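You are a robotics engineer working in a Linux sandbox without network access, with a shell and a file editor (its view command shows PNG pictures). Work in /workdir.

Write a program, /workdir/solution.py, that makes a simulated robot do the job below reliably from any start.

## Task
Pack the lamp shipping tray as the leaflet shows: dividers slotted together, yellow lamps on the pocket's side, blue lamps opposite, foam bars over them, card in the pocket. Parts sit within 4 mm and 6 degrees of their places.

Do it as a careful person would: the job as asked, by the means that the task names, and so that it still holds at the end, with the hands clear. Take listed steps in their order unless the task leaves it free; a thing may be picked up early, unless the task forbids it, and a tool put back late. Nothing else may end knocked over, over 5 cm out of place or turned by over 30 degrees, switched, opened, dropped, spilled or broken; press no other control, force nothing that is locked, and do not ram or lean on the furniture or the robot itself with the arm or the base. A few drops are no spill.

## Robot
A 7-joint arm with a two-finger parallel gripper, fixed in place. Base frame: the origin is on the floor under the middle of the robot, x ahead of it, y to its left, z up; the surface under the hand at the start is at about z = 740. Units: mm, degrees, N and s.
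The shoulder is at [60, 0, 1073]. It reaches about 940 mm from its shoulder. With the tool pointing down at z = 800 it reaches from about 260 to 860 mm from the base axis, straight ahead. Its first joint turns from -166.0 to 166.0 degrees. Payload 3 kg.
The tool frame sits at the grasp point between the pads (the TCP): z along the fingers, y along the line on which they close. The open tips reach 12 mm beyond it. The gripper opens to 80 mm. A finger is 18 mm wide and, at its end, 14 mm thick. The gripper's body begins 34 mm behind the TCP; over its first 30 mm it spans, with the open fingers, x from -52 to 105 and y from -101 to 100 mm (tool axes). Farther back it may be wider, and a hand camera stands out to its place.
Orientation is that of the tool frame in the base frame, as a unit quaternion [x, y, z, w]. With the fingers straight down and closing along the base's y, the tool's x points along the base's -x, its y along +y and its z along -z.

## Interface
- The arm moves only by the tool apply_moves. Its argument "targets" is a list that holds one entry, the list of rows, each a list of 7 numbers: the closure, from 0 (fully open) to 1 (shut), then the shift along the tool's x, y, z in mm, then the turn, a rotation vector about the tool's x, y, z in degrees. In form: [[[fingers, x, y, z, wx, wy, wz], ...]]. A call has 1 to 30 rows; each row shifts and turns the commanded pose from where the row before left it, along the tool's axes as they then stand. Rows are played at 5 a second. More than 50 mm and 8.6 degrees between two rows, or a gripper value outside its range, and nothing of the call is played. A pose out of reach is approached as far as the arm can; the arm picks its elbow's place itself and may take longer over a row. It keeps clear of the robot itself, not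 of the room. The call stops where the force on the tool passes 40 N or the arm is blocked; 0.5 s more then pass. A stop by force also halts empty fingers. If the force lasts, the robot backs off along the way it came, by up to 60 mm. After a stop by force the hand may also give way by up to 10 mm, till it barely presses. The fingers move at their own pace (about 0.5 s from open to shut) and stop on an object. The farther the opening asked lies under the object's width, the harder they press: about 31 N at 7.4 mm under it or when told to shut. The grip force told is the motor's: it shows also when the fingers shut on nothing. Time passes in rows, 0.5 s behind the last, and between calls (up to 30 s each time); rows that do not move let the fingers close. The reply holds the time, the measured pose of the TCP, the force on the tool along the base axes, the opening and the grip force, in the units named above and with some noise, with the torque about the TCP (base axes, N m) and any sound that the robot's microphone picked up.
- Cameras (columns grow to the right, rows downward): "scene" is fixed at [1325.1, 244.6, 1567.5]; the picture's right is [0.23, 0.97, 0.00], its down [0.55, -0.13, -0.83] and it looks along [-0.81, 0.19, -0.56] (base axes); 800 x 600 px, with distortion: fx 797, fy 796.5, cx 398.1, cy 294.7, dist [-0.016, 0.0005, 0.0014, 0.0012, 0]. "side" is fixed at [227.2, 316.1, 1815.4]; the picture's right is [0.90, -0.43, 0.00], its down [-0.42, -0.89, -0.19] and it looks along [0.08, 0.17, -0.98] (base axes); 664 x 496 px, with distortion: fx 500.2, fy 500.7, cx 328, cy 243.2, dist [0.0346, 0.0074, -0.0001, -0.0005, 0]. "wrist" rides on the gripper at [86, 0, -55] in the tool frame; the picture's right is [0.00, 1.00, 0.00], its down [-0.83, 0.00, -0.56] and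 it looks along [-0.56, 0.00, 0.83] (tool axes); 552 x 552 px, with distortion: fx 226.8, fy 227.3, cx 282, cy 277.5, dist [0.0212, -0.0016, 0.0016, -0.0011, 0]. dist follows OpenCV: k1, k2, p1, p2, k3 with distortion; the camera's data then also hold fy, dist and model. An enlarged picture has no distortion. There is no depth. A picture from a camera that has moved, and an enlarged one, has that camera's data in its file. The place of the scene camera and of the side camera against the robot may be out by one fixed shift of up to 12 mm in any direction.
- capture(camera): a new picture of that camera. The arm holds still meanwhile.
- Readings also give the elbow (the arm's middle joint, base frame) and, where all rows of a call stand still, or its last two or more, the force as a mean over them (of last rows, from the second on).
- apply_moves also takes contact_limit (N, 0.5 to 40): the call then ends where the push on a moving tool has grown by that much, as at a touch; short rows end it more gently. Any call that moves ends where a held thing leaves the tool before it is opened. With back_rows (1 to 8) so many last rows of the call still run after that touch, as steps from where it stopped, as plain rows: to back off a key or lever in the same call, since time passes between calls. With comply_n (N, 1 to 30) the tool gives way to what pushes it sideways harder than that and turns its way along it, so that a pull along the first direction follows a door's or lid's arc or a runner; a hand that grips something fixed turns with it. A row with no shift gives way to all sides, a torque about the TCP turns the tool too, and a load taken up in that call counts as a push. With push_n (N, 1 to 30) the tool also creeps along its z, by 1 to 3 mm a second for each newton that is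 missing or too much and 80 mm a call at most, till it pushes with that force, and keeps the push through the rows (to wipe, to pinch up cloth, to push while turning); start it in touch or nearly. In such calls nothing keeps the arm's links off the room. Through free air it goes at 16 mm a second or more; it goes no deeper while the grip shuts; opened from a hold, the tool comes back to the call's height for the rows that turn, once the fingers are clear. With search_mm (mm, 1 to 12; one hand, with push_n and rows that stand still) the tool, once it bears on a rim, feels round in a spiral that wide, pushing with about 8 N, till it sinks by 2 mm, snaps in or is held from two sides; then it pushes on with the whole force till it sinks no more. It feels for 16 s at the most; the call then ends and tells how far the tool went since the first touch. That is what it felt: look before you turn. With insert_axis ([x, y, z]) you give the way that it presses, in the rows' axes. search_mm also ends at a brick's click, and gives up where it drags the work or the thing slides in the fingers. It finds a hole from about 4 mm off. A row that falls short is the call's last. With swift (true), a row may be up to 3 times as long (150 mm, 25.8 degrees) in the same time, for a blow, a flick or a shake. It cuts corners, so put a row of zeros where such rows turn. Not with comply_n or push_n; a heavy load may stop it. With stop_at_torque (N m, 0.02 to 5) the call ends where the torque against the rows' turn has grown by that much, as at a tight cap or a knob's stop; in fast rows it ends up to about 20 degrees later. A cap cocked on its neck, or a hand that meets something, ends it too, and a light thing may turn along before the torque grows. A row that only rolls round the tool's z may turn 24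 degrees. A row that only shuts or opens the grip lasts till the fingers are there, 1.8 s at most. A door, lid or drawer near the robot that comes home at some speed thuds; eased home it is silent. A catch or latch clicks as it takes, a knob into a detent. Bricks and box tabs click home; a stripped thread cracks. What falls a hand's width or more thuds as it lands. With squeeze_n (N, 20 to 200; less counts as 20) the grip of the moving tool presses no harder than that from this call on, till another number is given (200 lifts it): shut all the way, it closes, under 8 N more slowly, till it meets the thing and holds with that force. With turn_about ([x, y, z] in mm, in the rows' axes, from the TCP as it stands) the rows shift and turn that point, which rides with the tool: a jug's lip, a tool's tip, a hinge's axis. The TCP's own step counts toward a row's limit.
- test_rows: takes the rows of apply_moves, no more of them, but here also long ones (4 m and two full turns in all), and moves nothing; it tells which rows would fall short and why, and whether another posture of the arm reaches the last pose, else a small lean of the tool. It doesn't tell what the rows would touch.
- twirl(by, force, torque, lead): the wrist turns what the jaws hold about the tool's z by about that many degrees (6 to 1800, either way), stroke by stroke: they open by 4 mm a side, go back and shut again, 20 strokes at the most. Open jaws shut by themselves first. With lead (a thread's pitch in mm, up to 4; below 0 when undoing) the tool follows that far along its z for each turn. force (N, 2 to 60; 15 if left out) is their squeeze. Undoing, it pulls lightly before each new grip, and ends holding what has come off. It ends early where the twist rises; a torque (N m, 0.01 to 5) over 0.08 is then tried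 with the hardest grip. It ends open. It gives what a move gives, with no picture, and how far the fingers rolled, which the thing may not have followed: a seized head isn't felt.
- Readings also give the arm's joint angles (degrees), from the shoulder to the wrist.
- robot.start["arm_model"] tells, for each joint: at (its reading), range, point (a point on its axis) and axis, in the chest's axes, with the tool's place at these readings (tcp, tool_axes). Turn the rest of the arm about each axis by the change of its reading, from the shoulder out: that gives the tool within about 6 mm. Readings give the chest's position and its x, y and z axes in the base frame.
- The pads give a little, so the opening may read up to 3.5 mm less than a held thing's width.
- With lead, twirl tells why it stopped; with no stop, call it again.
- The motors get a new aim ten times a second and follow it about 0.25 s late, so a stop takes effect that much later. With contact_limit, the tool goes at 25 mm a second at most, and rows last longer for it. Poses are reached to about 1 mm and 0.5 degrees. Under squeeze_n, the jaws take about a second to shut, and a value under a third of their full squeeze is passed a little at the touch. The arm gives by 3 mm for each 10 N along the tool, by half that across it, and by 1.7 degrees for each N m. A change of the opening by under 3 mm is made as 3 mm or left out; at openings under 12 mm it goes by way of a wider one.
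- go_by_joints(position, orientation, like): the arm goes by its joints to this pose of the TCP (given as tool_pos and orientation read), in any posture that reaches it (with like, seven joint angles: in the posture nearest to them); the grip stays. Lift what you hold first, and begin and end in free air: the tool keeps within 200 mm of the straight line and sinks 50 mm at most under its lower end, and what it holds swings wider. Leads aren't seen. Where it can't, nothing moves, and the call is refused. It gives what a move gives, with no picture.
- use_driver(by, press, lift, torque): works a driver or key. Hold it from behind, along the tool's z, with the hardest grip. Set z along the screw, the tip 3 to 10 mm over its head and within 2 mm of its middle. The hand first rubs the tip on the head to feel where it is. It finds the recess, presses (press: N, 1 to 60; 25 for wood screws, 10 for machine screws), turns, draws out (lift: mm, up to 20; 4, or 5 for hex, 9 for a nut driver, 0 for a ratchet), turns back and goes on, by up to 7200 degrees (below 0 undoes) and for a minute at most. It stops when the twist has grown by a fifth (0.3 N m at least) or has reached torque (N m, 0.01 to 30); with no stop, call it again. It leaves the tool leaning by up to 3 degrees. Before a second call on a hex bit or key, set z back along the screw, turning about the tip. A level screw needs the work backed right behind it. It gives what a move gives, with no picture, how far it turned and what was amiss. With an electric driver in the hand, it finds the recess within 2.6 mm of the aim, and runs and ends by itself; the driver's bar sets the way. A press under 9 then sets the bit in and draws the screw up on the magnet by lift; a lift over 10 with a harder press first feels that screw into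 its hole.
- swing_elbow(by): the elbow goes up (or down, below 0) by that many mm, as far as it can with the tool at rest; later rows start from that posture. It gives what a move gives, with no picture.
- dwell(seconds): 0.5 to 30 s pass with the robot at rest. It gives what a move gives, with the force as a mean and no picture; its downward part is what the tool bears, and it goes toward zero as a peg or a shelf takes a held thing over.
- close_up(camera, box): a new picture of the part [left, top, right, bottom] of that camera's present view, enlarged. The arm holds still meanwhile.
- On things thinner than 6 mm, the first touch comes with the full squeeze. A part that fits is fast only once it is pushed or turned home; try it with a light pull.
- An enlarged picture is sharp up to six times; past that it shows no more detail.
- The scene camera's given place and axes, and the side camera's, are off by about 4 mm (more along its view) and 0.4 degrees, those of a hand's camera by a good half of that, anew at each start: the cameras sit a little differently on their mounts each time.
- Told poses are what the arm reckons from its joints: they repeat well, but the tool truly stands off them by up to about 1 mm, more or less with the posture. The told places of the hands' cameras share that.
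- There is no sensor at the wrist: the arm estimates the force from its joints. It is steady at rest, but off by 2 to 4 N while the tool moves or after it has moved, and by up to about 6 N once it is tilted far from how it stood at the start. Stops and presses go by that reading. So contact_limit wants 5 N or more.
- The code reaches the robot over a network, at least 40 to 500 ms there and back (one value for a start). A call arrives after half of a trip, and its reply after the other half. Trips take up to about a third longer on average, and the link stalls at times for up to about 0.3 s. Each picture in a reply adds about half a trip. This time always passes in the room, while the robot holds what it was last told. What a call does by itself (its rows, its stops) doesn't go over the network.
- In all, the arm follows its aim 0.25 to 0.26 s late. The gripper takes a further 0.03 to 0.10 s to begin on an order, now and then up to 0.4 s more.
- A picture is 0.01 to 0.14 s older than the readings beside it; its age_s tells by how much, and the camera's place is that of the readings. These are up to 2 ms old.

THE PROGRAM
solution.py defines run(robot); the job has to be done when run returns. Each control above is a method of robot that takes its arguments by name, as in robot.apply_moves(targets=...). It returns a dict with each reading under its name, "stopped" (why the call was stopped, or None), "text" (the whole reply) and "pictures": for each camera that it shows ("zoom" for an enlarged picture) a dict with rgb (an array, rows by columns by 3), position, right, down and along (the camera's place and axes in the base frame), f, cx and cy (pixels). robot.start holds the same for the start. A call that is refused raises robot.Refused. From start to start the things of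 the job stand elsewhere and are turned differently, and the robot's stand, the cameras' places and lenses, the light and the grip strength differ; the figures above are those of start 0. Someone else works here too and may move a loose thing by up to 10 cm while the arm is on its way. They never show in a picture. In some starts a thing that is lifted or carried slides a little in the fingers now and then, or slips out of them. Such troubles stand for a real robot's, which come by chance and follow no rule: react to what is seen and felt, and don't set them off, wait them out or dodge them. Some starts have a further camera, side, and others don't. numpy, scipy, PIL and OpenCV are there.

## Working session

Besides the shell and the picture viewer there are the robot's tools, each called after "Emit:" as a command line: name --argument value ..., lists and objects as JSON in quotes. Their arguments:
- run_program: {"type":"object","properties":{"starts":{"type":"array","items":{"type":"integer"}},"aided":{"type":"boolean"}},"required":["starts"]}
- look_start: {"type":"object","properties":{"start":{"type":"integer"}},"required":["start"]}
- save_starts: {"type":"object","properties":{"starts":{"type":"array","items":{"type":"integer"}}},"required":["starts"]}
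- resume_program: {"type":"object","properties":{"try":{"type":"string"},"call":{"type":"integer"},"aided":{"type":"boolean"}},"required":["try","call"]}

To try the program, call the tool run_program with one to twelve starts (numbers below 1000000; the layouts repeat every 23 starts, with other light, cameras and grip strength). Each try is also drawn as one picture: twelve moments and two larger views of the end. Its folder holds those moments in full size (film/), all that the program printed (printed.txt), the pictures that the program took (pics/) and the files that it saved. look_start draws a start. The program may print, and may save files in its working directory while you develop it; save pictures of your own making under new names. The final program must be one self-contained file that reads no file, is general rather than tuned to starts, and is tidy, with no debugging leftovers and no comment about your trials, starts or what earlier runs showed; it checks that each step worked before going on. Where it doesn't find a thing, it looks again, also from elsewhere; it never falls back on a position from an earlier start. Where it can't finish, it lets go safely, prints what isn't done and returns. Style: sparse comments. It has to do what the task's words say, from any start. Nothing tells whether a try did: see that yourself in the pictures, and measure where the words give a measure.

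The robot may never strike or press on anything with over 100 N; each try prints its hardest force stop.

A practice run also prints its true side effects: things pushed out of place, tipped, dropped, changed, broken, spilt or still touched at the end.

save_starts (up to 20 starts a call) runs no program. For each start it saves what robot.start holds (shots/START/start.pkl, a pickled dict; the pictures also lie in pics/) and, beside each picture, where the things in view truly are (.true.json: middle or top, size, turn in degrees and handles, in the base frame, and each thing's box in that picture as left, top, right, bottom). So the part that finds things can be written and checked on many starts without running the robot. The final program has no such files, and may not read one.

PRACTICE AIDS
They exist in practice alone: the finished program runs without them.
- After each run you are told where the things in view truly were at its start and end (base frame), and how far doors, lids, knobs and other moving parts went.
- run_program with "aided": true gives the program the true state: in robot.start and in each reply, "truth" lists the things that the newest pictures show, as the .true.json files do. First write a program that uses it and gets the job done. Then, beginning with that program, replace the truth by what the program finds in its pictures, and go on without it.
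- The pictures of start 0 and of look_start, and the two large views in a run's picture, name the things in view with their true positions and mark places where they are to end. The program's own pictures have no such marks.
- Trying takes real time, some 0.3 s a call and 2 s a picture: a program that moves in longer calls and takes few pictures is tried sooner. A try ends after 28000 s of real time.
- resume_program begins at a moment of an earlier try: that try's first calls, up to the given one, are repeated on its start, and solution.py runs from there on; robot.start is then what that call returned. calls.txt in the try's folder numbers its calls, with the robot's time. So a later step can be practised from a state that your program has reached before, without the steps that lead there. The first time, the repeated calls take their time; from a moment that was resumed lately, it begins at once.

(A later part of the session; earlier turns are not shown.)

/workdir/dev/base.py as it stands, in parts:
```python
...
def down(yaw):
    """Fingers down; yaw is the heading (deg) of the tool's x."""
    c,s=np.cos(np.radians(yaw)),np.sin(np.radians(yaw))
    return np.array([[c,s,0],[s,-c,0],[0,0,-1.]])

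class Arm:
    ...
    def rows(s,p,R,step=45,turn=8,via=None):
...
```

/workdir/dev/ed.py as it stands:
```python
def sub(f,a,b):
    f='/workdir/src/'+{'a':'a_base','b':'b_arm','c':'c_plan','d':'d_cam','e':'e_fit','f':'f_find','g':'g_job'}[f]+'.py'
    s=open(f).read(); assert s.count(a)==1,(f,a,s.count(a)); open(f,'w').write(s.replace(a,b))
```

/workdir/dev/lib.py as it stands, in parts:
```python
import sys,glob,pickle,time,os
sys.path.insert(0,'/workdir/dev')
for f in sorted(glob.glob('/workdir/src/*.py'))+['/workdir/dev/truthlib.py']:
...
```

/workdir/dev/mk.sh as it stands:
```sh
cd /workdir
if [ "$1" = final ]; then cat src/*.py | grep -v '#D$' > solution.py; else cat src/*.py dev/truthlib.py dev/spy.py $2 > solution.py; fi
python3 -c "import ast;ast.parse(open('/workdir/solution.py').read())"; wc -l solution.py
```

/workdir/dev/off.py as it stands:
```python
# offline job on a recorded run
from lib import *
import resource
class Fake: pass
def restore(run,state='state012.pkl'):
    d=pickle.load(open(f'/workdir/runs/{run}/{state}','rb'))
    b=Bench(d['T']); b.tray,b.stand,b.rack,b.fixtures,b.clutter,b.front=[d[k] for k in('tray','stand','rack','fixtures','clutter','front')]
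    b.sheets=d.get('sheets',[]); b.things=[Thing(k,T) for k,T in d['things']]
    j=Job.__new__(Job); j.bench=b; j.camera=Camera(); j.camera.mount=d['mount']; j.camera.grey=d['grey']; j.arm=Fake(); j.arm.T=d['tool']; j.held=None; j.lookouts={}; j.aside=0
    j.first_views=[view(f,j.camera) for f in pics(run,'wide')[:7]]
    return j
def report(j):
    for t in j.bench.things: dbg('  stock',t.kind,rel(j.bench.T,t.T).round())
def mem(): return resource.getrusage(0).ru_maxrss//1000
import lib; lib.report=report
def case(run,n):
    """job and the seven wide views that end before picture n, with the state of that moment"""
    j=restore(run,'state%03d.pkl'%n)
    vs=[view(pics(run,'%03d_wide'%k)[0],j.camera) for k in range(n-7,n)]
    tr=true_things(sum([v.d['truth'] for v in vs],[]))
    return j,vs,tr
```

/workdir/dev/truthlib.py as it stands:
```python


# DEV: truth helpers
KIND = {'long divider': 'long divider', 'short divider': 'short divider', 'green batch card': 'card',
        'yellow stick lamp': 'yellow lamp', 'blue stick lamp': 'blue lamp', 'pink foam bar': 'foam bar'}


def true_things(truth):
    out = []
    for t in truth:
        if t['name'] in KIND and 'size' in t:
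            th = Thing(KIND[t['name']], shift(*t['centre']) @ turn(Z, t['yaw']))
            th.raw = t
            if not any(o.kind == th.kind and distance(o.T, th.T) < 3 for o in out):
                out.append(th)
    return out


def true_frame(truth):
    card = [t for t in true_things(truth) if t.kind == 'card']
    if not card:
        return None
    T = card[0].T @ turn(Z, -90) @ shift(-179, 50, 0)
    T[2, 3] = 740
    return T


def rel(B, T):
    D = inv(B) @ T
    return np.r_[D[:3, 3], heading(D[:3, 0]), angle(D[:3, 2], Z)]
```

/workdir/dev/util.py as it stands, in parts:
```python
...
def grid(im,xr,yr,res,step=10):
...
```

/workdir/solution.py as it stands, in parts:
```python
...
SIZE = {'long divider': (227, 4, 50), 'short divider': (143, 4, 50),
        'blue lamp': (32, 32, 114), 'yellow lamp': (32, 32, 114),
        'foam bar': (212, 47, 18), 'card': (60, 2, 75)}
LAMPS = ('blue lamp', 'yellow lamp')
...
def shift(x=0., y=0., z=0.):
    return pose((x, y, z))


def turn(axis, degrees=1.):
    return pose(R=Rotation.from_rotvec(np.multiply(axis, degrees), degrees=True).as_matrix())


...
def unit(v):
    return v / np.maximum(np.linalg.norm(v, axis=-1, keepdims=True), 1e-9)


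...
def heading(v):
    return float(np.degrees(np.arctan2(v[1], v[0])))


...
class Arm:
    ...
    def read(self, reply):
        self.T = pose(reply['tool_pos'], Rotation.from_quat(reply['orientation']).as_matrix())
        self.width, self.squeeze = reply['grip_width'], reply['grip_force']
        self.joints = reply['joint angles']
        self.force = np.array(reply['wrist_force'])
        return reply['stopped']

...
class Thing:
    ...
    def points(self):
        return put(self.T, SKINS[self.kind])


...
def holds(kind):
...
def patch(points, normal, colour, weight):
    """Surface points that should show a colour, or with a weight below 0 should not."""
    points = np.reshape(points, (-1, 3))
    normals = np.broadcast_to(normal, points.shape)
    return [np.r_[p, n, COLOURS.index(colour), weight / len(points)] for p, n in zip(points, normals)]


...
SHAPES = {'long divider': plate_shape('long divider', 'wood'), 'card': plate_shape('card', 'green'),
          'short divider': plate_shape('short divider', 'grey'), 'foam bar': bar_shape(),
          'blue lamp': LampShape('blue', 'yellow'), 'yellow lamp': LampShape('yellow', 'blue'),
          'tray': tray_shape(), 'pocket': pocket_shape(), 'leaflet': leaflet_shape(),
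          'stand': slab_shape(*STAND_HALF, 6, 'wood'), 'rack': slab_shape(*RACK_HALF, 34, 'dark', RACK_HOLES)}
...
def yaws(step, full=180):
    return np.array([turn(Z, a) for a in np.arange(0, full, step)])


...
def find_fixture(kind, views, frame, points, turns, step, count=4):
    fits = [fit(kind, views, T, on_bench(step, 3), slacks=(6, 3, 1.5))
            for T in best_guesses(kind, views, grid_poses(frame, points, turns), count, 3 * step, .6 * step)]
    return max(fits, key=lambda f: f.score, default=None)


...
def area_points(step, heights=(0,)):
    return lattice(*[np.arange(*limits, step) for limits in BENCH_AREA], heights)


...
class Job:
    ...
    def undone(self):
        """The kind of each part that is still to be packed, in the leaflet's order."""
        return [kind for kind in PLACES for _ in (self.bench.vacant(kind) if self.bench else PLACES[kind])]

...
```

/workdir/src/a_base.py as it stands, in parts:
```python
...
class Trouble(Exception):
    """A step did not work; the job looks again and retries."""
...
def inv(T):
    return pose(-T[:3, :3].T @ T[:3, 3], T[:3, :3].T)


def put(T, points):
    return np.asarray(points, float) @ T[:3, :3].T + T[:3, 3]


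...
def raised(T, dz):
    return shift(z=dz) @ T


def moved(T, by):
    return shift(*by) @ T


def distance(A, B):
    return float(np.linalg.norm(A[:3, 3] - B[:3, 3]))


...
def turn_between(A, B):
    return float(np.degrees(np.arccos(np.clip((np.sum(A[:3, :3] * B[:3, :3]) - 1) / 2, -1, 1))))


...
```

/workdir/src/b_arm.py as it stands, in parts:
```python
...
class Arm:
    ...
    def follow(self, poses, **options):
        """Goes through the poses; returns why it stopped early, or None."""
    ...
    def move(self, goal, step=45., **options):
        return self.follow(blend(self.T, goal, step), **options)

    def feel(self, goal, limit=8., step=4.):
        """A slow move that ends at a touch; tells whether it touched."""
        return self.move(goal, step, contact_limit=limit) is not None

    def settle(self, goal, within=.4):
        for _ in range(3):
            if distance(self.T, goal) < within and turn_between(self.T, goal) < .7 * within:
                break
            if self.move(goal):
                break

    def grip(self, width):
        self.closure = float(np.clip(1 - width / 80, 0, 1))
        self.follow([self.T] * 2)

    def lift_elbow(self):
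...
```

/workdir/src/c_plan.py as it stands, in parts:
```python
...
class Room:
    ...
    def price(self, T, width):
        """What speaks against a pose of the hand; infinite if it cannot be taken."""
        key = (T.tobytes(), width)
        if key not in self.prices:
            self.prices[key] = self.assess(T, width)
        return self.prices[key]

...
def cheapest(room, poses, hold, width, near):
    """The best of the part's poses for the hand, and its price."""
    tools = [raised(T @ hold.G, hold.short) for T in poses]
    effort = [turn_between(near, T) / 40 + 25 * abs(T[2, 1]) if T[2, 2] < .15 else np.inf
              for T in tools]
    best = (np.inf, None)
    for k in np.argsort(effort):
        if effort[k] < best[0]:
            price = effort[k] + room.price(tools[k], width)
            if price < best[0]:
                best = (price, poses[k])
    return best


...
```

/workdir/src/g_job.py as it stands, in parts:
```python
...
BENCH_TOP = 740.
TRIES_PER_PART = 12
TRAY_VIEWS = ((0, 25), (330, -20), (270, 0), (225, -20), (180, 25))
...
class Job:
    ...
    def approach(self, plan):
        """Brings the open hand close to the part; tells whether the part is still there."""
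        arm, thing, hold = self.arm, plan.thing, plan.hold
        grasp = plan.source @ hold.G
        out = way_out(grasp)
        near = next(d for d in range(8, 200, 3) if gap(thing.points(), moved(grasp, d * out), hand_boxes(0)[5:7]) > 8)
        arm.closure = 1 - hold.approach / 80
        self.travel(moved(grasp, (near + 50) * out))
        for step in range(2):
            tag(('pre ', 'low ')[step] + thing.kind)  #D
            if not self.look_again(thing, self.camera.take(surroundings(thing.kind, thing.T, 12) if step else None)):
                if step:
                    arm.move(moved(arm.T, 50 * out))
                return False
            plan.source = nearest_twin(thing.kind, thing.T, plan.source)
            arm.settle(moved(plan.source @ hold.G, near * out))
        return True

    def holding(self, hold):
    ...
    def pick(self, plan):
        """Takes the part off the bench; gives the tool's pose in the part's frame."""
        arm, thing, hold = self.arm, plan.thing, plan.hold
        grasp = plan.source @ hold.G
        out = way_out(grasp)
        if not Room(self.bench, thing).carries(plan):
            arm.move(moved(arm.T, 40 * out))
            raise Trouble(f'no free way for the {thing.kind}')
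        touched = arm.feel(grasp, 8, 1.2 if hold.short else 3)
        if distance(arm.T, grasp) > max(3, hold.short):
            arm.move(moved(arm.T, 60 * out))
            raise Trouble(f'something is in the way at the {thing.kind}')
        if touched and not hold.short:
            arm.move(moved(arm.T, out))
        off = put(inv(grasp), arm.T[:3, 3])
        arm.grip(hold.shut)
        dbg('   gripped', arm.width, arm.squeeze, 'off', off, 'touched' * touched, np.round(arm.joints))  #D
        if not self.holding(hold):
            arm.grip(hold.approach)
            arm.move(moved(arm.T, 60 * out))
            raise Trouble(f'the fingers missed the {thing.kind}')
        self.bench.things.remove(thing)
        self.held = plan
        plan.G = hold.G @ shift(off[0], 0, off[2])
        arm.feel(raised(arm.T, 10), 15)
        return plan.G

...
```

```bash
cd /workdir; python3 - <<'E'
import sys; sys.path.insert(0,'/workdir/dev')
from ed import sub
sub('c','''    """The best of the part's poses for the hand, and its price."""
    tools = [raised(T @ hold.G, hold.short) for T in poses]
    effort = [turn_between(near, T) / 40 + 25 * abs(T[2, 1]) if T[2, 2] < .15 else np.inf
              for T in tools]
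''','''    """The best of the part's poses and its price. The fingers never point up, nor the camera down."""
    tools = [raised(T @ hold.G, hold.short) for T in poses]
    effort = [turn_between(near, T) / 40 + 25 * abs(T[2, 1]) if T[2, 2] < .15 and T[2, 0] > -.75 else np.inf
              for T in tools]
''')
sub('g','''            arm.settle(moved(plan.source @ hold.G, near * out))
        return True
''','''            goal = moved(plan.source @ hold.G, near * out)
            if not step:
                self.reach(goal, out, 3)
            arm.settle(goal)
        return True

    def reach(self, goal, out, within, step=4.):
        """Feels its way towards a part and backs out if it is held up; tells whether it touched."""
        arm = self.arm
        touched = arm.feel(goal, 8, step)
        if distance(arm.T, goal) > within:
            arm.move(moved(arm.T, 50 * out))
            raise Trouble('something is in the way of the hand')
        return touched
''')
sub('g','''        touched = arm.feel(grasp, 8, 1.2 if hold.short else 3)
        if distance(arm.T, grasp) > max(3, hold.short):
            arm.move(moved(arm.T, 60 * out))
            raise Trouble(f'something is in the way at the {thing.kind}')
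''','''        touched = self.reach(grasp, out, max(3, hold.short), 1.2 if hold.short else 3)
''')
sub('b','''        self.follow([self.T] * 2)
''','''        if self.follow([self.T] * 2):  # a stop by force halts the fingers too
            self.follow([self.T] * 2)
''')
sub('g','TRIES_PER_PART = 12','TRIES_PER_PART = 16')
E
cat dev/mc.py; cat src/e_fit.py
```

```text
# Monte Carlo of fallen lamps
from off import *
import glob,os
def states():
    seen={}
    for f in sorted(glob.glob('/workdir/runs/*/state012.pkl'),reverse=True):
        run=os.path.basename(os.path.dirname(f)); lay=int(run.split('start')[1])%23
        seen.setdefault(lay,run)
    return seen
def simulate(j,th,log):
    b=j.bench
    for step in range(8):
        others=[t for t in b.loose(th.kind) if t is not th]
        try:
            real=b.loose
            keep=[th]
            # only this lamp is asked for
            p=choose_one(j,th)
        except Trouble as e:
            return False
        log.append(('F' if p.final else 'S' if p.hold.slides else 'C' if p.thing is not th else 'R')+'%.0f'%p.cost)
        if p.final: return True
        p.thing.T=p.target
    return False
def choose_one(j,th):
    b=j.bench; cls=b.loose; first=[True]
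    def loose(kind):
        if kind==th.kind and len(first)<3: first.append(1); return [th]
        return cls(kind)
    b.loose=loose
    try: return j.choose(th.kind)
    finally: del b.loose
def make(run,rng):
    j=restore(run); b=j.bench
    for kind in DIVIDERS:
        for t,P in zip([t for t in b.things if t.kind==kind],b.places(kind)): t.T=P
    order=[]
    for kind in LAMPS:
        ts=sorted([t for t in b.things if t.kind==kind],key=lambda t:distance(t.T,shift(*SHOULDER))); order+=list(zip(ts,b.places(kind)))
    k=rng.integers(len(order))
    for t,P in order[:k]: t.T=P
    th=order[k][0]; src=put(inv(b.T),th.T[:3,3]); obst=b.obstacles(th); obst=obst[obst[:,2]>b.top+6]
    for _ in range(300):
        a=rng.uniform(0,360); p=src[:2]+50*put(turn(Z,a),X)[:2]+rng.normal(0,25,2)-unit(src[:2])*rng.uniform(0,50)
        onrack=all(abs(put(inv(b.rack),put(b.T,(*p,0)))[:2])<np.array(RACK_HALF)-5)
        T=b.T@shift(*p,50.5 if onrack else 16)@turn(Z,a)@turn(Y,90)
        if p[1]>b.front+20 and gap(obst,T,own_box(th.kind)[None]*.95)>0 and not all(abs(p)<np.add(TRAY_OUTER,10)) and not (p[1]>150 and abs(p[0]-20)<200):
            th.T=T; return j,th,src
    return None
if __name__=='__main__':
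    S=states(); part=int(sys.argv[1]); seeds=eval(sys.argv[2])
    for seed in seeds[part::2]:
        rng=np.random.default_rng(seed); lay=seed%23; m=make(S[lay],rng)
        if not m: continue
        j,th,src=m; at=rel(j.bench.T,th.T).round(); hd=heading(put(inv(j.bench.T)@th.T,Z)-put(inv(j.bench.T)@th.T,0*Z)); log=[]; t=time.time(); d=np.linalg.norm((th.T[:3,3]-SHOULDER)[:2])
        ok=simulate(j,th,log)
        print(seed,'OK' if ok else 'FAIL',at[:3],'head %.0f'%hd,'dist %.0f'%d,' '.join(log),'%.0fs'%(time.time()-t),flush=True)


# ---------------------------------------------------------------- what things look like

def line(a, b, normals=(Z, Z), step=8., weight=1.):
    """Samples of an edge: point, direction, the normals of its two faces, and weight."""
    a, b = np.array(a, float), np.array(b, float)
    n = max(1, round(np.linalg.norm(b - a) / step))
    return [np.r_[a + (b - a) * (k + .5) / n, unit(b - a), *normals, weight] for k in range(n)]


def loop(points, normal=Z, **options):
    return [row for a, b in zip(points, np.roll(points, -1, axis=0))
            for row in line(a, b, (normal, normal), **options)]


def rectangle(x, y, z, half_x, half_y):
    return np.array([(x + i * half_x, y + j * half_y, z) for i, j in ((-1, -1), (1, -1), (1, 1), (-1, 1))])


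def prism(outline, axis, depth, step=8., across=1.):
    """The edges of a flat shape, given anticlockwise about the axis, and of its thickness."""
    outline = np.array(outline, float)
    ends = np.roll(outline, -1, axis=0)
    outward = unit(np.cross(ends - outline, axis))
    rows, half = [], axis * depth / 2
    for k, (a, b) in enumerate(zip(outline, ends)):
        for side in (-1, 1):
            rows += line(a + side * half, b + side * half, (outward[k], side * axis), step)
        rows += line(a - half, a + half, (outward[k - 1], outward[k]), step, across)
    return rows


def patch(points, normal, colour, weight):
    """Surface points that should show a colour, or with a weight below 0 should not."""
    points = np.reshape(points, (-1, 3))
    normals = np.broadcast_to(normal, points.shape)
    return [np.r_[p, n, COLOURS.index(colour), weight / len(points)] for p, n in zip(points, normals)]


def rim_points(x, y, z, half_x, half_y, step=20.):
    return np.array(loop(rectangle(x, y, z, half_x, half_y), step=step))[:, :3]


class Shape:
    def __init__(self, colour, lines, patches, sketch=()):
        self.colour, self.lines, self.patches = colour, np.array(lines), np.array(patches)
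        self.sketch = np.array(sketch)

    def lines_seen(self, eye):
        rays = unit(eye - self.lines[:, :3])
        facing = np.maximum(*(np.sum(rays * self.lines[:, k:k + 3], axis=1) for k in (6, 9)))
        return self.lines[facing > .03]


class LampShape(Shape):
    PROFILE = np.array([(-55, 12), (-32, 12), (-29.5, 13.6), (-15, 15.9), (46, 16),
                        (50.5, 15.2), (53.5, 13.7), (56, 10.8), (57, 7)])
    BAND = (-29.5, 18)

    def __init__(self, colour, other):
        def surface(*heights):
            return np.vstack([ring(np.interp(z, *self.PROFILE.T), z, 8) for z in heights])

        band, cap, screw = surface(-24, -15, -6, 3, 12), surface(24, 34, 45), surface(-50, -41)
        rings = [row for z in self.BAND for a, b in itertools.pairwise(
                     np.resize(ring(np.interp(z, *self.PROFILE.T), z, 20), (21, 3)))
                 for row in line(a, b, [unit((a + b) * [1, 1, 0])] * 2)]
        parts = ((band, colour, 1), (band, other, -.8), (cap, colour, -.6), (screw, colour, -.25))
        patches = [row for points, name, weight in parts for row in patch(points, unit(points * [1, 1, 0]), name, weight)]
        super().__init__(colour, rings, patches + patch(surface(54), unit(surface(54) - 42 * Z), 'white', .2))

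    def lines_seen(self, eye):
        """The rings of the coloured band, and the outline as it is seen from the eye."""
        z = np.r_[span(-54, 42, 6), 46, 49, 51.5, 53.5, 55, 56, 56.7]
        r, slope = np.interp(z, *self.PROFILE.T), np.gradient(np.interp(z, *self.PROFILE.T), z)
        cos = (r + slope * (eye[2] - z)) / max(np.hypot(*eye[:2]), 1e-3)
        rows = []
        for side in (-1, 1):
            a = np.arctan2(eye[1], eye[0]) + side * np.arccos(np.clip(cos, -1, 1))
            points = np.stack([r * np.cos(a), r * np.sin(a), z], axis=1)
            points = points[:np.count_nonzero(abs(cos) < 1) + 1] if abs(cos[0]) < 1 else points[:0]
            rows += [row for p, q in itertools.pairwise(points) for row in line(p, q, step=6)]
        return np.vstack([super().lines_seen(eye), *rows])


def plate_shape(kind, colour):
    length, thick, height = SIZE[kind]
    x, z = length / 2, height / 2
    slots = {'long divider': GROOVES, 'short divider': (0,), 'card': ()}[kind]
    notch = [(5.2, 0), (2.75, -5), (2.75, -26), (-2.75, -26), (-2.75, -5), (-5.2, 0)]
    notches = [(s + dx, z + dz) for s in slots[::-1] for dx, dz in notch]
    cut = 0 if kind == 'card' else 3
    outline = [(x, z - cut), (x - cut, z), *notches, (cut - x, z), (-x, z - cut),
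               (-x, cut - z), (cut - x, -z), (x - cut, -z), (x, cut - z)]
    outline = np.array(list(dict.fromkeys(outline))) * (-1 if kind == 'short divider' else 1)
    columns = [c for c in span(8 - x, x - 8, 18) if all(abs(c - s) > 6 for s in slots)]
    areas = [(lattice(columns, [0], span(3 if kind == 'card' else 8 - z, z - 8, 17)), 1),
             (rim_points(0, 0, 0, x + 6, z + 6)[:, [0, 2, 1]], -.2 if colour == 'grey' else -.7)]
    if kind == 'card':
        areas.append((lattice(columns, [0], (-12, -26)), -.5))  # its white label
    patches = [row for side in (-1, 1) for points, weight in areas
               for row in patch(points + side * thick / 2 * Y, side * Y, colour, weight)]
    patches += patch(lattice(columns, [0], [z]), Z, colour, .15)
    return Shape(colour, prism(np.insert(outline, 1, 0, axis=1), -Y, thick, across=3), patches,
                 loop(rectangle(0, 0, 0, x, z)[:, [0, 2, 1]], step=12))


def bar_shape():
    lines = prism(rectangle(0, 0, 0, 106, 23.5), Z, 18)
    patches = []
    for side in (-1, 1):
        for x in CELLS:
            lines += loop(rectangle(x, 0, 9 * side, 20, 20), side * Z, step=10, weight=.6)
        solid = np.vstack([rim_points(0, 0, 9 * side, 103, 21), lattice(GROOVES, (-10, 0, 10), [9 * side])])
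        patches += (patch(solid, side * Z, 'pink', 1) + patch(lattice(CELLS, [0], [0]), side * Z, 'pink', -.3)
                    + patch(rim_points(0, 0, 0, 116, 34), side * Z, 'pink', -.6)
                    + patch(lattice(np.outer((1, -1), span(118, 158, 10)).ravel(), (-21.5, 21.5), [9 * side]),
                            side * Z, 'pink', -.6)
                    + patch(lattice(span(-100, 100, 25), [23.5 * side], [0]), side * Y, 'pink', .3))
    return Shape('pink', lines, patches, loop(rectangle(0, 0, 0, 106, 23.5), step=16))


def tray_shape():
    (ox, oy), (ix, iy) = TRAY_OUTER, TRAY_INNER
    lines = []
    for side in (-1, 1):
        lines += line((-ox, side * oy, RIM), (ox, side * oy, RIM), (Z, side * Y), 6)
        lines += line((side * ox, -oy, RIM), (side * ox, oy, RIM), (Z, side * X), 6)
        for x in CELLS:
            lines += line((x - 19, side * iy, RIM), (x + 19, side * iy, RIM), (Z, -side * Y), 6)
        for y in (-35, 35):
            lines += line((side * ix, y - 26, RIM), (side * ix, y + 26, RIM), (Z, -side * X), 6)
    walls = [row for side in (-1, 1)
             for row in patch(lattice(span(-105, 105, 35), [side * oy], (30, 55)), side * Y, 'wood', .3)
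             + patch(lattice([side * ox], span(-60, 60, 30), (30, 55)), side * X, 'wood', .2)]
    return Shape('wood', lines,
                 walls + patch(rim_points(0, 0, RIM, ox - 5, oy - 5, 30), Z, 'wood', 1)
                 + patch(lattice((-54, 0, 54), (-12, 0, 12), [45]), Z, 'dark', .7)
                 + patch(lattice((-54, 0, 54), (-12, 0, 12), [45]), Z, 'wood', -.5)
                 + patch(rim_points(0, 0, 0, ox + 25, oy + 30, 40), Z, 'wood', -.4),
                 loop(rectangle(0, 0, RIM, ox - 5, oy - 5), step=25))


def pocket_shape():
    return Shape('grey', line((-91, -83, 62.5), (-19, -83, 62.5), step=3)
                 + line((-91, -85, 62), (-19, -85, 62), step=3),
                 patch(lattice(span(-85, -25, 10), [-82.5], (35, 45, 55)), -Y, 'grey', 1))


def slab_shape(half_x, half_y, z, colour, holes=()):
    lines = loop(rectangle(0, 0, z, half_x, half_y))
    for x, y in holes:
        lines += loop(rectangle(x, y, z - 3, 14, 14), step=12)
    return Shape(colour, lines, patch(rim_points(0, 0, z, half_x - 8, half_y - 8), Z, colour, 1)
                 + patch(rim_points(0, 0, 0, half_x + 14, half_y + 14), Z, colour, -.8),
                 loop(rectangle(0, 0, z, half_x, half_y), step=20))


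LEAFLET_LEAN = turn(X, 60)
RACK_HOLES = lattice((-33, 33), (-93, -31, 31, 93))
STAND_SLOTS = (-66, -33, 0, 33, 66)


def leaflet_shape():
    def leaning(points):
        return put(LEAFLET_LEAN, points)

    normal = LEAFLET_LEAN[:3, 2]
    outline = loop(leaning(rectangle(0, 148.5, 0, 210, 148.5)), normal, step=20)
    return Shape('white', outline,
                 patch(leaning(rim_points(0, 148.5, 0, 202, 140, 30)), normal, 'white', 1)
                 + patch(leaning(rim_points(0, 148.5, 0, 224, 162, 30)), normal, 'white', -1), outline)


SHAPES = {'long divider': plate_shape('long divider', 'wood'), 'card': plate_shape('card', 'green'),
          'short divider': plate_shape('short divider', 'grey'), 'foam bar': bar_shape(),
          'blue lamp': LampShape('blue', 'yellow'), 'yellow lamp': LampShape('yellow', 'blue'),
          'tray': tray_shape(), 'pocket': pocket_shape(), 'leaflet': leaflet_shape(),
          'stand': slab_shape(*STAND_HALF, 6, 'wood'), 'rack': slab_shape(*RACK_HALF, 34, 'dark', RACK_HOLES)}


# ---------------------------------------------------------------- fitting shapes to pictures

RANDOM = np.random.default_rng(0)


def in_camera(view, poses, vectors, points=True):
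    C = (inv(view.T) @ poses).astype(np.float32)
    turned = vectors.astype(np.float32) @ C[:, :3, :3].transpose(0, 2, 1)
    return turned + C[:, None, :3, 3] if points else turned


def colour_score(shape, views, poses):
    """About 1 where the shape's colours are seen as they should be."""
    P = shape.patches
    colour, weight = P[:, 6].astype(int), P[:, 7].astype(np.float32)
    total, most = 0, .25
    for view in views:
        q, normals = in_camera(view, poses, P[:, :3]), in_camera(view, poses, P[:, 3:6], False)
        v, u, seen = view.locate(view.pixels(q))
        counts = seen * ramp(-np.einsum('ijk,ijk->ij', normals, unit(q)), .02, .3)
        total = total + (counts * view.colours[v, u, colour]) @ weight
        most = most + counts @ np.maximum(weight, 0)
    return total / most


def edge_score(lines, views, poses, slack):
    """The share of the lines, one set for each view, that have an edge within slack mm."""
    total, most = 0, 3.
    for L, view in zip(lines, views):
        if not len(L):
            continue
        q = in_camera(view, poses, L[:, :3])
        uv = view.pixels(q)
        along = view.pixels(q + in_camera(view, poses, L[:, 3:6], False)) - uv
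        scale = view.f[0] / np.maximum(q[..., 2], 30)
        length = np.maximum(np.linalg.norm(along, axis=-1), 1e-6)
        dx, dy = along[..., 0] / length, along[..., 1] / length
        found = cv2.remap(view.edges(slack * np.median(scale)), uv, None, cv2.INTER_LINEAR)
        support = np.maximum(found[..., 0] * (dy * dy - dx * dx) - 2 * found[..., 1] * dx * dy, 0)
        counts = view.locate(uv)[2] * np.minimum(1, 1.5 * length / scale) * L[:, 12]
        total, most = total + (1.3 * np.tanh(support) * counts).sum(axis=1), most + counts.sum(axis=1)
    return total / most


def moves(steps):
    """Poses from rows of shift and rotation vector."""
    T = np.tile(np.eye(4), (len(steps), 1, 1))
    T[:, :3, :3], T[:, :3, 3] = Rotation.from_rotvec(steps[:, 3:], degrees=True).as_matrix(), steps[:, :3]
    return T


def climb(score, start, spread, rounds):
    """Maximises a score of rows of numbers by drawing ever closer round the best ones."""
    free = np.flatnonzero(spread)
    best, mean, cover = start, start[free], np.diag(np.square(spread[free]))
    for _ in range(rounds):
        rows = np.tile(best, (40 + 25 * len(free), 1))
        rows[1:, free] = RANDOM.multivariate_normal(mean, cover, len(rows) - 1)
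        elite = rows[np.argsort(-score(rows))[:6 + 2 * len(free)]]
        best, mean = elite[0], elite[:len(elite) // 2, free].mean(axis=0)
        cover = .8 * np.atleast_2d(np.cov(elite[:, free].T)) + .12 * cover
    return best


class Fit:
    def __init__(self, T, colour, edges):
        self.T, self.colour, self.edges = T, colour, edges
        self.score = edges + .5 * colour


def judge(kind, views, T, slack=.4):
    shape = SHAPES[kind]
    lines = [shape.lines_seen(put(inv(T), view.eye)) for view in views]
    return Fit(T, float(colour_score(shape, views, T[None])[0]),
               float(np.ravel(edge_score(lines, views, T[None], slack))[0]))


def fit(kind, views, T, spread, frame=None, slacks=(2.5, 1., .3), doubt=.002):
    """Fits a shape near T. Spread: how far it may shift along and turn about the frame's axes."""
    shape, spread = SHAPES[kind], np.array(spread, float)
    frame = shift(*T[:3, 3]) if frame is None else frame
    row, rest = np.zeros(6), inv(frame) @ T
    for k, slack in enumerate(slacks):
        now = frame @ moves(row[None])[0] @ rest
        lines = [shape.lines_seen(put(inv(now), view.eye)) for view in views]

        def score(rows):
            poses = frame @ moves(rows) @ rest
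            value = edge_score(lines, views, poses, slack) - doubt * np.sum((rows / (spread + 1e-9)) ** 2, axis=1)
            return value + .6 * colour_score(shape, views, poses) if k < len(slacks) - 1 else value

        row = climb(score, row, spread * (1 if k == 0 else min(1, 1.2 * slacks[k - 1] / spread[:3].max())),
                    3 + np.count_nonzero(spread))
    return judge(kind, views, frame @ moves(row[None])[0] @ rest)


def rim_hits(view, T, reach):
    """The tray's rim points that the view shows, their pixels, and the way across the edge per mm."""
    L = SHAPES['tray'].lines
    offsets = np.linspace(-reach, reach, 41)
    uv = view.project(put(T, L[:, None, :3] + offsets[:, None] * L[:, None, 9:12]))
    warmth = blur((view.rgb / view.camera.grey @ [1, 0, -1]).astype(np.float32), 1.)
    fall = -np.gradient(cv2.remap(warmth, uv.astype(np.float32), None, cv2.INTER_CUBIC), axis=1)
    weights = np.maximum(fall - .6 * fall.max(axis=1, keepdims=True), 1e-9)
    hits = np.einsum('ij,ijk->ik', weights, uv) / weights.sum(axis=1)[:, None]
    across = unit(view.project(put(T, L[:, :3] + L[:, 3:6])) - uv[:, 20]) @ [[0, 1], [-1, 0]]
    across /= view.f[0] / np.linalg.norm(put(T, L[:, :3]) - view.eye, axis=1)[:, None]
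    good = view.locate(uv)[2].all(axis=1) & (np.maximum(fall, 0).sum(axis=1) > .08)
    return L[good, :3], hits[good], across[good]


def calibrate(views, T):
    """Fits the tray's frame together with the hand camera's mount; also gives the misfit in mm."""
    camera = views[0].camera
    row = np.r_[np.zeros(3), camera.mount]

    def tray(row):
        return T @ shift(*row[:2]) @ turn(Z, row[2])

    def misfit(row):
        camera.mount = row[3:]
        return np.concatenate([np.sum((view.project(put(tray(row), points)) - hits) * across, axis=1)
                               for view, (points, hits, across) in zip(views, found)])

    for reach in (8, 5, 3.5, 3):
        found = [rim_hits(view, tray(row), reach) for view in views]
        row = least_squares(lambda row: np.r_[misfit(row), row[3:] * np.repeat([.5, 4], 3)],
                            row, loss='cauchy', f_scale=.15 * reach).x
    return tray(row), float(np.median(abs(misfit(row))))
```

```bash
cd /workdir; python3 - <<'E'
import sys; sys.path.insert(0,'/workdir/dev')
from ed import sub
sub('g','''        off = put(inv(grasp), arm.T[:3, 3])
        arm.grip(hold.shut)
''','''        arm.grip(hold.shut)
        off = put(inv(grasp), arm.T[:3, 3])
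''')
E
cd dev; export OMP_NUM_THREADS=1; (timeout 560 python3 mc.py 0 "range(92)" > /tmp/mc0.txt 2>&1 & timeout 560 python3 mc.py 1 "range(92)" > /tmp/mc1.txt 2>&1; wait); cat /tmp/mc0.txt /tmp/mc1.txt | sort -n | awk '{print $2}' | sort | uniq -c; cat /tmp/mc0.txt /tmp/mc1.txt | sort -n | grep -v " OK " 
```

```text
     12 FAIL
     80 OK
1 FAIL [-237.  253.   16.] head 152 dist 870 C48 12s
3 FAIL [-244.  146.   16.] head 156 dist 868 C83 9s
10 FAIL [-69. 131.  16.] head 134 dist 814  1s
20 FAIL [-228.  157.   16.] head 166 dist 888  1s
26 FAIL [-204.  115.   16.] head -163 dist 825 C85 35s
32 FAIL [-254.  106.   16.] head -154 dist 816  4s
51 FAIL [-327.  248.   16.] head 111 dist 940  1s
63 FAIL [-163.  148.   16.] head 146 dist 832 C70 C57 19s
72 FAIL [-286.  205.   16.] head 112 dist 938  1s
73 FAIL [-313.  173.   16.] head 109 dist 897 C86 10s
74 FAIL [-105.  131.   16.] head -36 dist 745 C47 C55 C48 29s
80 FAIL [-108.  148.   16.] head 105 dist 868  1s
```

```bash
cd /workdir; sh dev/mk.sh final; awk 'length>120 {print FILENAME": "FNR": "length": "$0}' solution.py; python3 -m pyflakes solution.py 2>&1 | head; python3 - <<'E'
import ast,re,collections
src=open('/workdir/solution.py').read()
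t=ast.parse(src)
names=collections.Counter(re.findall(r'[A-Za-z_]\w*',src))
defs=[]
for n in ast.walk(t):
    if isinstance(n,(ast.FunctionDef,ast.ClassDef)): defs.append(n.name)
    elif isinstance(n,ast.Name) and isinstance(n.ctx,ast.Store): defs.append(n.id)
    elif isinstance(n,ast.Attribute) and isinstance(n.ctx,ast.Store): defs.append(n.attr)
    elif isinstance(n,ast.alias): defs.append(n.asname or n.name)
print([d for d in set(defs) if names[d]<2])
top={n.name for n in t.body if isinstance(n,(ast.FunctionDef,ast.ClassDef))}|{x.id for n in t.body if isinstance(n,ast.Assign) for x in ast.walk(n) if isinstance(x,ast.Name) and isinstance(x.ctx,ast.Store)}
for f in ast.walk(t):
    if isinstance(f,ast.FunctionDef):
        st={n.id for n in ast.walk(f) if isinstance(n,ast.Name) and isinstance(n.ctx,ast.Store)}|{a.arg for a in f.args.args}
        ld={n.id for n in ast.walk(f) if isinstance(n,ast.Name) and isinstance(n.ctx,ast.Load)}
        if st-ld-{'_','self'}: print('unused',f.name,st-ld-{'_','self'})
        if st&top: print('shadows',f.name,st&top)
E
```

```text
1905 solution.py
solution.py: 406: 121:                 + .3 * max(0, abs(q['roll'] + 45) - 115) + .2 * max(0, abs(q['twist']) - 70) + 2 * max(0, 7 - q['bend']))
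solution.py: 515: 123:         ways = [((0, 0, z), heading(T[:3, 2]) + a, width) for z, width in ((15, 32), (0, 12), (28, 12)) for a in (90, 270)]
solution.py: 623: 126:         spots = [shift(x, y, height / 2) @ turn(Z, yaw) for x, y, yaw in grid(np.arange(bench.front + margin, 140, 20), yaws)]
solution.py: 980: 122:         patches = [row for points, name, weight in parts for row in patch(points, unit(points * [1, 1, 0]), name, weight)]
solution.py: 1412: 128:         if (flipped.T[2, 2] > 0 if kind == 'foam bar' else flipped.edges + .5 * flipped.colour > best.edges + .5 * best.colour):
solution.py: 1564: 123:         found = find_fixture(kind, views, self.bench.T, points[(abs(points[:, :2]) > (150, 110)).any(axis=1)], yaws(90), 8)
solution.py: 1905: 121:     print('Not packed: ' + ', '.join(f'{n} x {kind}' for kind, n in undone.items()) if undone else 'The tray is packed.')
python3.13: No module named pyflakes
['__bool__']
shadows shift {'x', 'y'}
shadows posture {'x', 'y'}
shadows skin {'kind'}
shadows hand_boxes {'x'}
shadows own_box {'kind'}
unused holds {'length'}
shadows holds {'x', 'kind'}
shadows pinches {'x'}
shadows presses {'kind'}
shadows twins {'kind'}
shadows nearest_twin {'kind'}
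shadows apart {'kind'}
shadows free_spots {'x', 'y', 'yaws'}
shadows packing_cost {'kind'}
shadows plan_clearing {'kind'}
shadows plan_slide {'holds', 'kind'}
shadows ramp {'x'}
shadows rectangle {'x', 'y'}
shadows rim_points {'x', 'y'}
shadows plate_shape {'x', 'kind'}
shadows bar_shape {'x'}
shadows tray_shape {'x', 'y'}
shadows slab_shape {'x', 'y'}
shadows judge {'kind'}
shadows fit {'kind'}
shadows best_guesses {'apart', 'x', 'kind'}
shadows find_fixture {'kind'}
shadows frames_along {'x', 'y'}
unused resting_guesses {'length'}
shadows resting_guesses {'x', 'kind'}
shadows tumbled_lamps {'kind'}
shadows tumbled_boards {'kind'}
shadows levelled {'kind'}
shadows best_views {'kind'}
shadows refine {'kind'}
shadows claimed {'kind'}
shadows candidates {'kind'}
shadows find_front {'y'}
shadows surroundings {'kind'}
shadows run {'kind'}
shadows __init__ {'kind'}
shadows places {'kind'}
shadows vacant {'kind'}
shadows loose {'kind'}
shadows route {'x', 'y'}
shadows pixels {'x', 'y'}
shadows lookout {'x', 'y'}
shadows overview {'x', 'y'}
shadows leaflets {'x'}
shadows holder {'kind'}
shadows missing {'kind'}
shadows unexplained {'kind'}
shadows enlist {'kind'}
shadows find {'kind'}
shadows take_stock {'kind'}
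shadows nearby {'kind'}
shadows look_again {'kind'}
shadows choose {'kind'}
shadows check_hold {'kind'}
unused lower {'touched'}
shadows lower {'x', 'y', 'kind'}
shadows confirm {'x', 'kind'}
shadows advance {'kind'}
shadows undone {'kind'}
```

```bash
cd /workdir; python3 - <<'E'
import sys; sys.path.insert(0,'/workdir/dev')
from ed import sub
sub('b','''    def follow(self, poses, **options):''','''    def command(self, control, **arguments):
        """Runs one of the robot's controls; returns why it was stopped or refused, or None."""
        try:
            return self.read(control(**arguments))
        except self.robot.Refused as refusal:
            return str(refusal)

    def follow(self, poses, **options):''')
sub('b','self.read(self.robot.apply_moves(targets=[rows[k:k + 30]], **options))','self.command(self.robot.apply_moves, targets=[rows[k:k + 30]], **options)')
sub('b','self.read(self.robot.swing_elbow(by=200))','self.command(self.robot.swing_elbow, by=200)')
sub('b','''        self.read(self.robot.go_by_joints(position=T[:3, 3].tolist(), like=plain,
                                          orientation=Rotation.from_matrix(T[:3, :3]).as_quat().tolist()))''',
'''        self.command(self.robot.go_by_joints, position=T[:3, 3].tolist(), like=plain,
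                     orientation=Rotation.from_matrix(T[:3, :3]).as_quat().tolist())''')
sub('c','''        return (50 * failures + .4 * max(0, 12 - room) ** 2 + max(0, q['stretch'] - 690, (430 - q['stretch']) / 4)
                + .3 * max(0, abs(q['roll'] + 45) - 115) + .2 * max(0, abs(q['twist']) - 70) + 2 * max(0, 7 - q['bend']))
''','''        strain = (max(0, q['stretch'] - 690, (430 - q['stretch']) / 4) + .3 * max(0, abs(q['roll'] + 45) - 115)
                  + .2 * max(0, abs(q['twist']) - 70) + 2 * max(0, 7 - q['bend']))
        return 50 * failures + .4 * max(0, 12 - room) ** 2 + strain
''')
sub('c','''        ways = [((0, 0, z), heading(T[:3, 2]) + a, width) for z, width in ((15, 32), (0, 12), (28, 12)) for a in (90, 270)]
''','''        ways = [((0, 0, z), heading(T[:3, 2]) + a, width)
                for z, width in ((15, 32), (0, 12), (28, 12)) for a in (90, 270)]
''')
sub('c','''        margin, yaws = (65, (0,)) if thing.kind in LAMPS else (15, (0, 90))
        spots = [shift(x, y, height / 2) @ turn(Z, yaw) for x, y, yaw in grid(np.arange(bench.front + margin, 140, 20), yaws)]
''','''        margin, turns = (65, (0,)) if thing.kind in LAMPS else (15, (0, 90))
        spots = [shift(x, y, height / 2) @ turn(Z, yaw)
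                 for x, y, yaw in grid(np.arange(bench.front + margin, 140, 20), turns)]
''')
sub('c','''def holds(kind):
    length, thick, height = SIZE[kind]''','''def grips(kind):
    _, thick, height = SIZE[kind]''')
sub('c','sorted(holds(kind), key','sorted(grips(kind), key')
sub('e','''        patches = [row for points, name, weight in parts for row in patch(points, unit(points * [1, 1, 0]), name, weight)]
''','''        patches = [row for points, name, weight in parts
                   for row in patch(points, unit(points * [1, 1, 0]), name, weight)]
''')
sub('f','''        if (flipped.T[2, 2] > 0 if kind == 'foam bar' else flipped.edges + .5 * flipped.colour > best.edges + .5 * best.colour):
            best.T = flipped.T
''','''        likelier = flipped.edges + .5 * flipped.colour > best.edges + .5 * best.colour
        if flipped.T[2, 2] > 0 if kind == 'foam bar' else likelier:
            best.T = flipped.T
''')
sub('f','count, apart=12., slack','count, spacing=12., slack')
sub('f','axis=1) > apart)]','axis=1) > spacing)]')
sub('f','''colour, (length, thick, height) = SHAPES[kind].colour''','''colour, (_, thick, height) = SHAPES[kind].colour''')
sub('g','''        points = area_points(8)
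        found = find_fixture(kind, views, self.bench.T, points[(abs(points[:, :2]) > (150, 110)).any(axis=1)], yaws(90), 8)
''','''        points = area_points(8)
        beside_tray = points[(abs(points[:, :2]) > (150, 110)).any(axis=1)]
        found = find_fixture(kind, views, self.bench.T, beside_tray, yaws(90), 8)
''')
sub('g','''            touched = arm.feel(raised(aim, end) @ G, 8, 3)
''','''            arm.feel(raised(aim, end) @ G, 8, 3)
''')
sub('g',"""'aim', end, 'touched' * touched, 'height""","""'aim', end, 'height""")
sub('g','''    undone = collections.Counter(job.undone())
    print('Not packed: ' + ', '.join(f'{n} x {kind}' for kind, n in undone.items()) if undone else 'The tray is packed.')
''','''    undone = ', '.join(f'{n} x {kind}' for kind, n in collections.Counter(job.undone()).items())
    print(f'Not packed: {undone}' if undone else 'The tray is packed.')
''')
E
grep -n "lies_flat" src/*.py; sh dev/mk.sh final; awk 'length>120' solution.py; sh dev/mk.sh dev
```

```text
src/c_plan.py:247:def lies_flat(thing):
src/c_plan.py:253:    if thing.kind == 'card' or not lies_flat(thing):
1918 solution.py
2069 solution.py
```

Emit:
run_program --starts '[71,73,74,75]'

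```text
start 71: the program ran to its end; ended at 663 s after 392 calls; force stops 0; side effects: none; picture: runs/033_start71/film.png
truly, at the start (base frame, mm): long divider middle [632.0, 236.0, 765.0], turned 42.0 degrees; short divider middle [496.0, 310.0, 771.0], turned 45.0 degrees; short divider middle [520.0, 286.0, 771.0], turned 45.0 degrees; short divider middle [543.0, 263.0, 771.0], turned 45.0 degrees; green batch card middle [473.0, 333.0, 783.0], turned 45.0 degrees; yellow stick lamp middle [138.0, 537.0, 805.0], turned -45.0 degrees; yellow stick lamp middle [-10.0, 585.0, 797.0], turned 142.0 degrees; yellow stick lamp middle [226.0, 624.0, 805.0], turned -45.0 degrees; yellow stick lamp middle [24.0, 523.0, 797.0], turned -13.0 degrees; pink foam bar middle [163.0, 409.0, 749.0], turned -46.0 degrees; blue stick lamp middle [175.0, 488.0, 797.0], turned 83.0 degrees; blue stick lamp middle [283.0, 817.0, 797.0], turned -99.0 degrees; blue stick lamp middle [365.0, 702.0, 797.0], turned -51.0 degrees; blue stick lamp middle [96.0, 716.0, 797.0], turned 176.0 degrees; pink foam bar middle [312.0, 370.0, 749.0], turned -42.0 degrees; remote middle [539.0, 76.0, 748.0], turned -48.0 degrees
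truly, at the end (base frame, mm): long divider middle [382.0, 495.0, 799.0], turned 135.0 degrees; short divider middle [343.0, 533.0, 799.0], turned 45.0 degrees; short divider middle [420.0, 458.0, 799.0], turned 45.0 degrees; short divider middle [381.0, 495.0, 799.0], turned 45.0 degrees; green batch card middle [289.0, 477.0, 802.0], turned 135.0 degrees; yellow stick lamp middle [377.0, 453.0, 803.0], turned -45.0 degrees; yellow stick lamp middle [340.0, 490.0, 803.0], turned 170.0 degrees; yellow stick lamp middle [301.0, 528.0, 803.0], turned -45.0 degrees; yellow stick lamp middle [416.0, 414.0, 803.0], turned -13.0 degrees; pink foam bar middle [404.0, 518.0, 833.0], turned -45.0 degrees; blue stick lamp middle [385.0, 537.0, 803.0], turned 82.0 degrees; blue stick lamp middle [462.0, 462.0, 803.0], turned 21.0 degrees; blue stick lamp middle [348.0, 575.0, 803.0], turned -52.0 degrees; blue stick lamp middle [424.0, 499.0, 803.0], turned 176.0 degrees; pink foam bar middle [359.0, 471.0, 833.0], turned -45.0 degrees; lamp shipping tray middle [379.0, 492.0, 775.0], turned -45.0 degrees

start 73: the program ran to its end; ended at 995 s after 570 calls; force stops 0; side effects: none; picture: runs/033_start73/film.png
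truly, at the start (base frame, mm): long divider middle [811.0, 218.0, 765.0], turned 46.0 degrees; short divider middle [673.0, 274.0, 771.0], turned 45.0 degrees; short divider middle [697.0, 251.0, 771.0], turned 45.0 degrees; short divider middle [720.0, 228.0, 771.0], turned 45.0 degrees; green batch card middle [650.0, 298.0, 783.0], turned 45.0 degrees; yellow stick lamp middle [540.0, 740.0, 797.0], turned -166.0 degrees; yellow stick lamp middle [230.0, 635.0, 797.0], turned 69.0 degrees; yellow stick lamp middle [333.0, 441.0, 797.0], turned -175.0 degrees; yellow stick lamp middle [439.0, 748.0, 797.0], turned -106.0 degrees; pink foam bar middle [417.0, 291.0, 749.0], turned -41.0 degrees; blue stick lamp middle [220.0, 466.0, 797.0], turned -19.0 degrees; blue stick lamp middle [267.0, 422.0, 797.0], turned -153.0 degrees; blue stick lamp middle [419.0, 815.0, 797.0], turned 112.0 degrees; blue stick lamp middle [170.0, 539.0, 797.0], turned 116.0 degrees; pink foam bar middle [484.0, 339.0, 749.0], turned -49.0 degrees; yellow lead middle [179.0, 695.0, 743.0]
truly, at the end (base frame, mm): long divider middle [560.0, 459.0, 799.0], turned 135.0 degrees; short divider middle [598.0, 420.0, 799.0], turned 45.0 degrees; short divider middle [521.0, 497.0, 799.0], turned 45.0 degrees; short divider middle [559.0, 459.0, 799.0], turned 45.0 degrees; green batch card middle [466.0, 442.0, 802.0], turned 135.0 degrees; yellow stick lamp middle [593.0, 378.0, 803.0], turned -105.0 degrees; yellow stick lamp middle [517.0, 455.0, 803.0], turned 69.0 degrees; yellow stick lamp middle [479.0, 492.0, 803.0], turned -174.0 degrees; yellow stick lamp middle [555.0, 417.0, 803.0], turned -166.0 degrees; pink foam bar middle [582.0, 483.0, 833.0], turned -45.0 degrees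; blue stick lamp middle [563.0, 501.0, 803.0], turned -19.0 degrees; blue stick lamp middle [640.0, 425.0, 803.0], turned 148.0 degrees; blue stick lamp middle [602.0, 463.0, 803.0], turned 55.0 degrees; blue stick lamp middle [525.0, 540.0, 803.0], turned 114.0 degrees; pink foam bar middle [537.0, 435.0, 833.0], turned 135.0 degrees; lamp shipping tray middle [557.0, 456.0, 775.0], turned -45.0 degrees

start 74: the program ran to its end; ended at 842 s after 402 calls; force stops 0; side effects: none; picture: runs/033_start74/film.png
truly, at the start (base frame, mm): long divider middle [603.0, 216.0, 765.0], turned 50.0 degrees; short divider middle [496.0, 310.0, 771.0], turned 45.0 degrees; short divider middle [520.0, 286.0, 771.0], turned 45.0 degrees; short divider middle [543.0, 263.0, 771.0], turned 45.0 degrees; green batch card middle [473.0, 333.0, 783.0], turned 45.0 degrees; yellow stick lamp middle [439.0, 601.0, 797.0], turned 31.0 degrees; yellow stick lamp middle [167.0, 765.0, 797.0], turned 174.0 degrees; yellow stick lamp middle [251.0, 305.0, 797.0], turned -49.0 degrees; yellow stick lamp middle [269.0, 668.0, 805.0], turned -45.0 degrees; pink foam bar middle [160.0, 412.0, 749.0], turned -46.0 degrees; blue stick lamp middle [14.0, 653.0, 797.0], turned -18.0 degrees; blue stick lamp middle [322.0, 739.0, 797.0], turned 51.0 degrees; blue stick lamp middle [376.0, 685.0, 797.0], turned -168.0 degrees; blue stick lamp middle [271.0, 873.0, 797.0], turned 74.0 degrees; pink foam bar middle [302.0, 364.0, 749.0], turned -46.0 degrees; lamp shipping tray middle [379.0, 492.0, 775.0], turned -45.0 degrees
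truly, at the end (base frame, mm): long divider middle [382.0, 496.0, 799.0], turned 135.0 degrees; short divider middle [343.0, 534.0, 799.0], turned 45.0 degrees; short divider middle [420.0, 458.0, 799.0], turned 45.0 degrees; short divider middle [381.0, 496.0, 799.0], turned 45.0 degrees; green batch card middle [289.0, 479.0, 802.0], turned 135.0 degrees; yellow stick lamp middle [416.0, 415.0, 803.0], turned 31.0 degrees; yellow stick lamp middle [340.0, 491.0, 803.0], turned 174.0 degrees; yellow stick lamp middle [378.0, 454.0, 803.0], turned 56.0 degrees; yellow stick lamp middle [302.0, 530.0, 803.0], turned -45.0 degrees; pink foam bar middle [405.0, 519.0, 833.0], turned -45.0 degrees; blue stick lamp middle [348.0, 576.0, 803.0], turned -19.0 degrees; blue stick lamp middle [463.0, 461.0, 803.0], turned 36.0 degrees; blue stick lamp middle [425.0, 500.0, 803.0], turned -168.0 degrees; blue stick lamp middle [386.0, 539.0, 803.0], turned 14.0 degrees; pink foam bar middle [359.0, 473.0, 833.0], turned -45.0 degrees; lamp shipping tray middle [379.0, 493.0, 775.0], turned -45.0 degrees

start 75: the program ran to its end; ended at 648 s after 393 calls; force stops 0; side effects: none; picture: runs/033_start75/film.png
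truly, at the start (base frame, mm): long divider middle [631.0, 570.0, 771.0], turned 90.0 degrees; short divider middle [532.0, 570.0, 771.0], turned 90.0 degrees; short divider middle [565.0, 570.0, 771.0], turned 90.0 degrees; short divider middle [598.0, 570.0, 771.0], turned 90.0 degrees; green batch card middle [499.0, 570.0, 783.0], turned 90.0 degrees; yellow stick lamp middle [-23.0, 773.0, 797.0], turned 72.0 degrees; yellow stick lamp middle [159.0, 395.0, 797.0], turned 134.0 degrees; yellow stick lamp middle [-24.0, 621.0, 797.0], turned -51.0 degrees; yellow stick lamp middle [251.0, 751.0, 797.0], turned -38.0 degrees; pink foam bar middle [330.0, 401.0, 749.0], turned 1.0 degrees; blue stick lamp middle [-53.0, 526.0, 797.0], turned -163.0 degrees; blue stick lamp middle [80.0, 388.0, 797.0], turned -179.0 degrees; blue stick lamp middle [93.0, 802.0, 797.0], turned 158.0 degrees; blue stick lamp middle [-24.0, 402.0, 797.0], turned 163.0 degrees; pink foam bar middle [290.0, 491.0, 749.0], turned 0.0 degrees; remote middle [727.0, 435.0, 748.0], turned -3.0 degrees
truly, at the end (base frame, mm): long divider middle [321.0, 619.0, 799.0], turned -180.0 degrees; short divider middle [375.0, 619.0, 799.0], turned 90.0 degrees; short divider middle [321.0, 619.0, 799.0], turned 90.0 degrees; short divider middle [267.0, 619.0, 799.0], turned 90.0 degrees; green batch card middle [266.0, 542.0, 802.0], turned 180.0 degrees; yellow stick lamp middle [293.0, 586.0, 803.0], turned 73.0 degrees; yellow stick lamp middle [401.0, 587.0, 803.0], turned 29.0 degrees; yellow stick lamp middle [239.0, 587.0, 803.0], turned -51.0 degrees; yellow stick lamp middle [347.0, 587.0, 803.0], turned -38.0 degrees; pink foam bar middle [321.0, 652.0, 833.0], turned 1.0 degrees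; blue stick lamp middle [239.0, 652.0, 803.0], turned -163.0 degrees; blue stick lamp middle [293.0, 652.0, 803.0], turned -178.0 degrees; blue stick lamp middle [348.0, 652.0, 803.0], turned -82.0 degrees; blue stick lamp middle [401.0, 652.0, 803.0], turned 89.0 degrees; pink foam bar middle [320.0, 586.0, 833.0], turned 0.0 degrees; lamp shipping tray middle [321.0, 616.0, 775.0], turned 0.0 degrees
```

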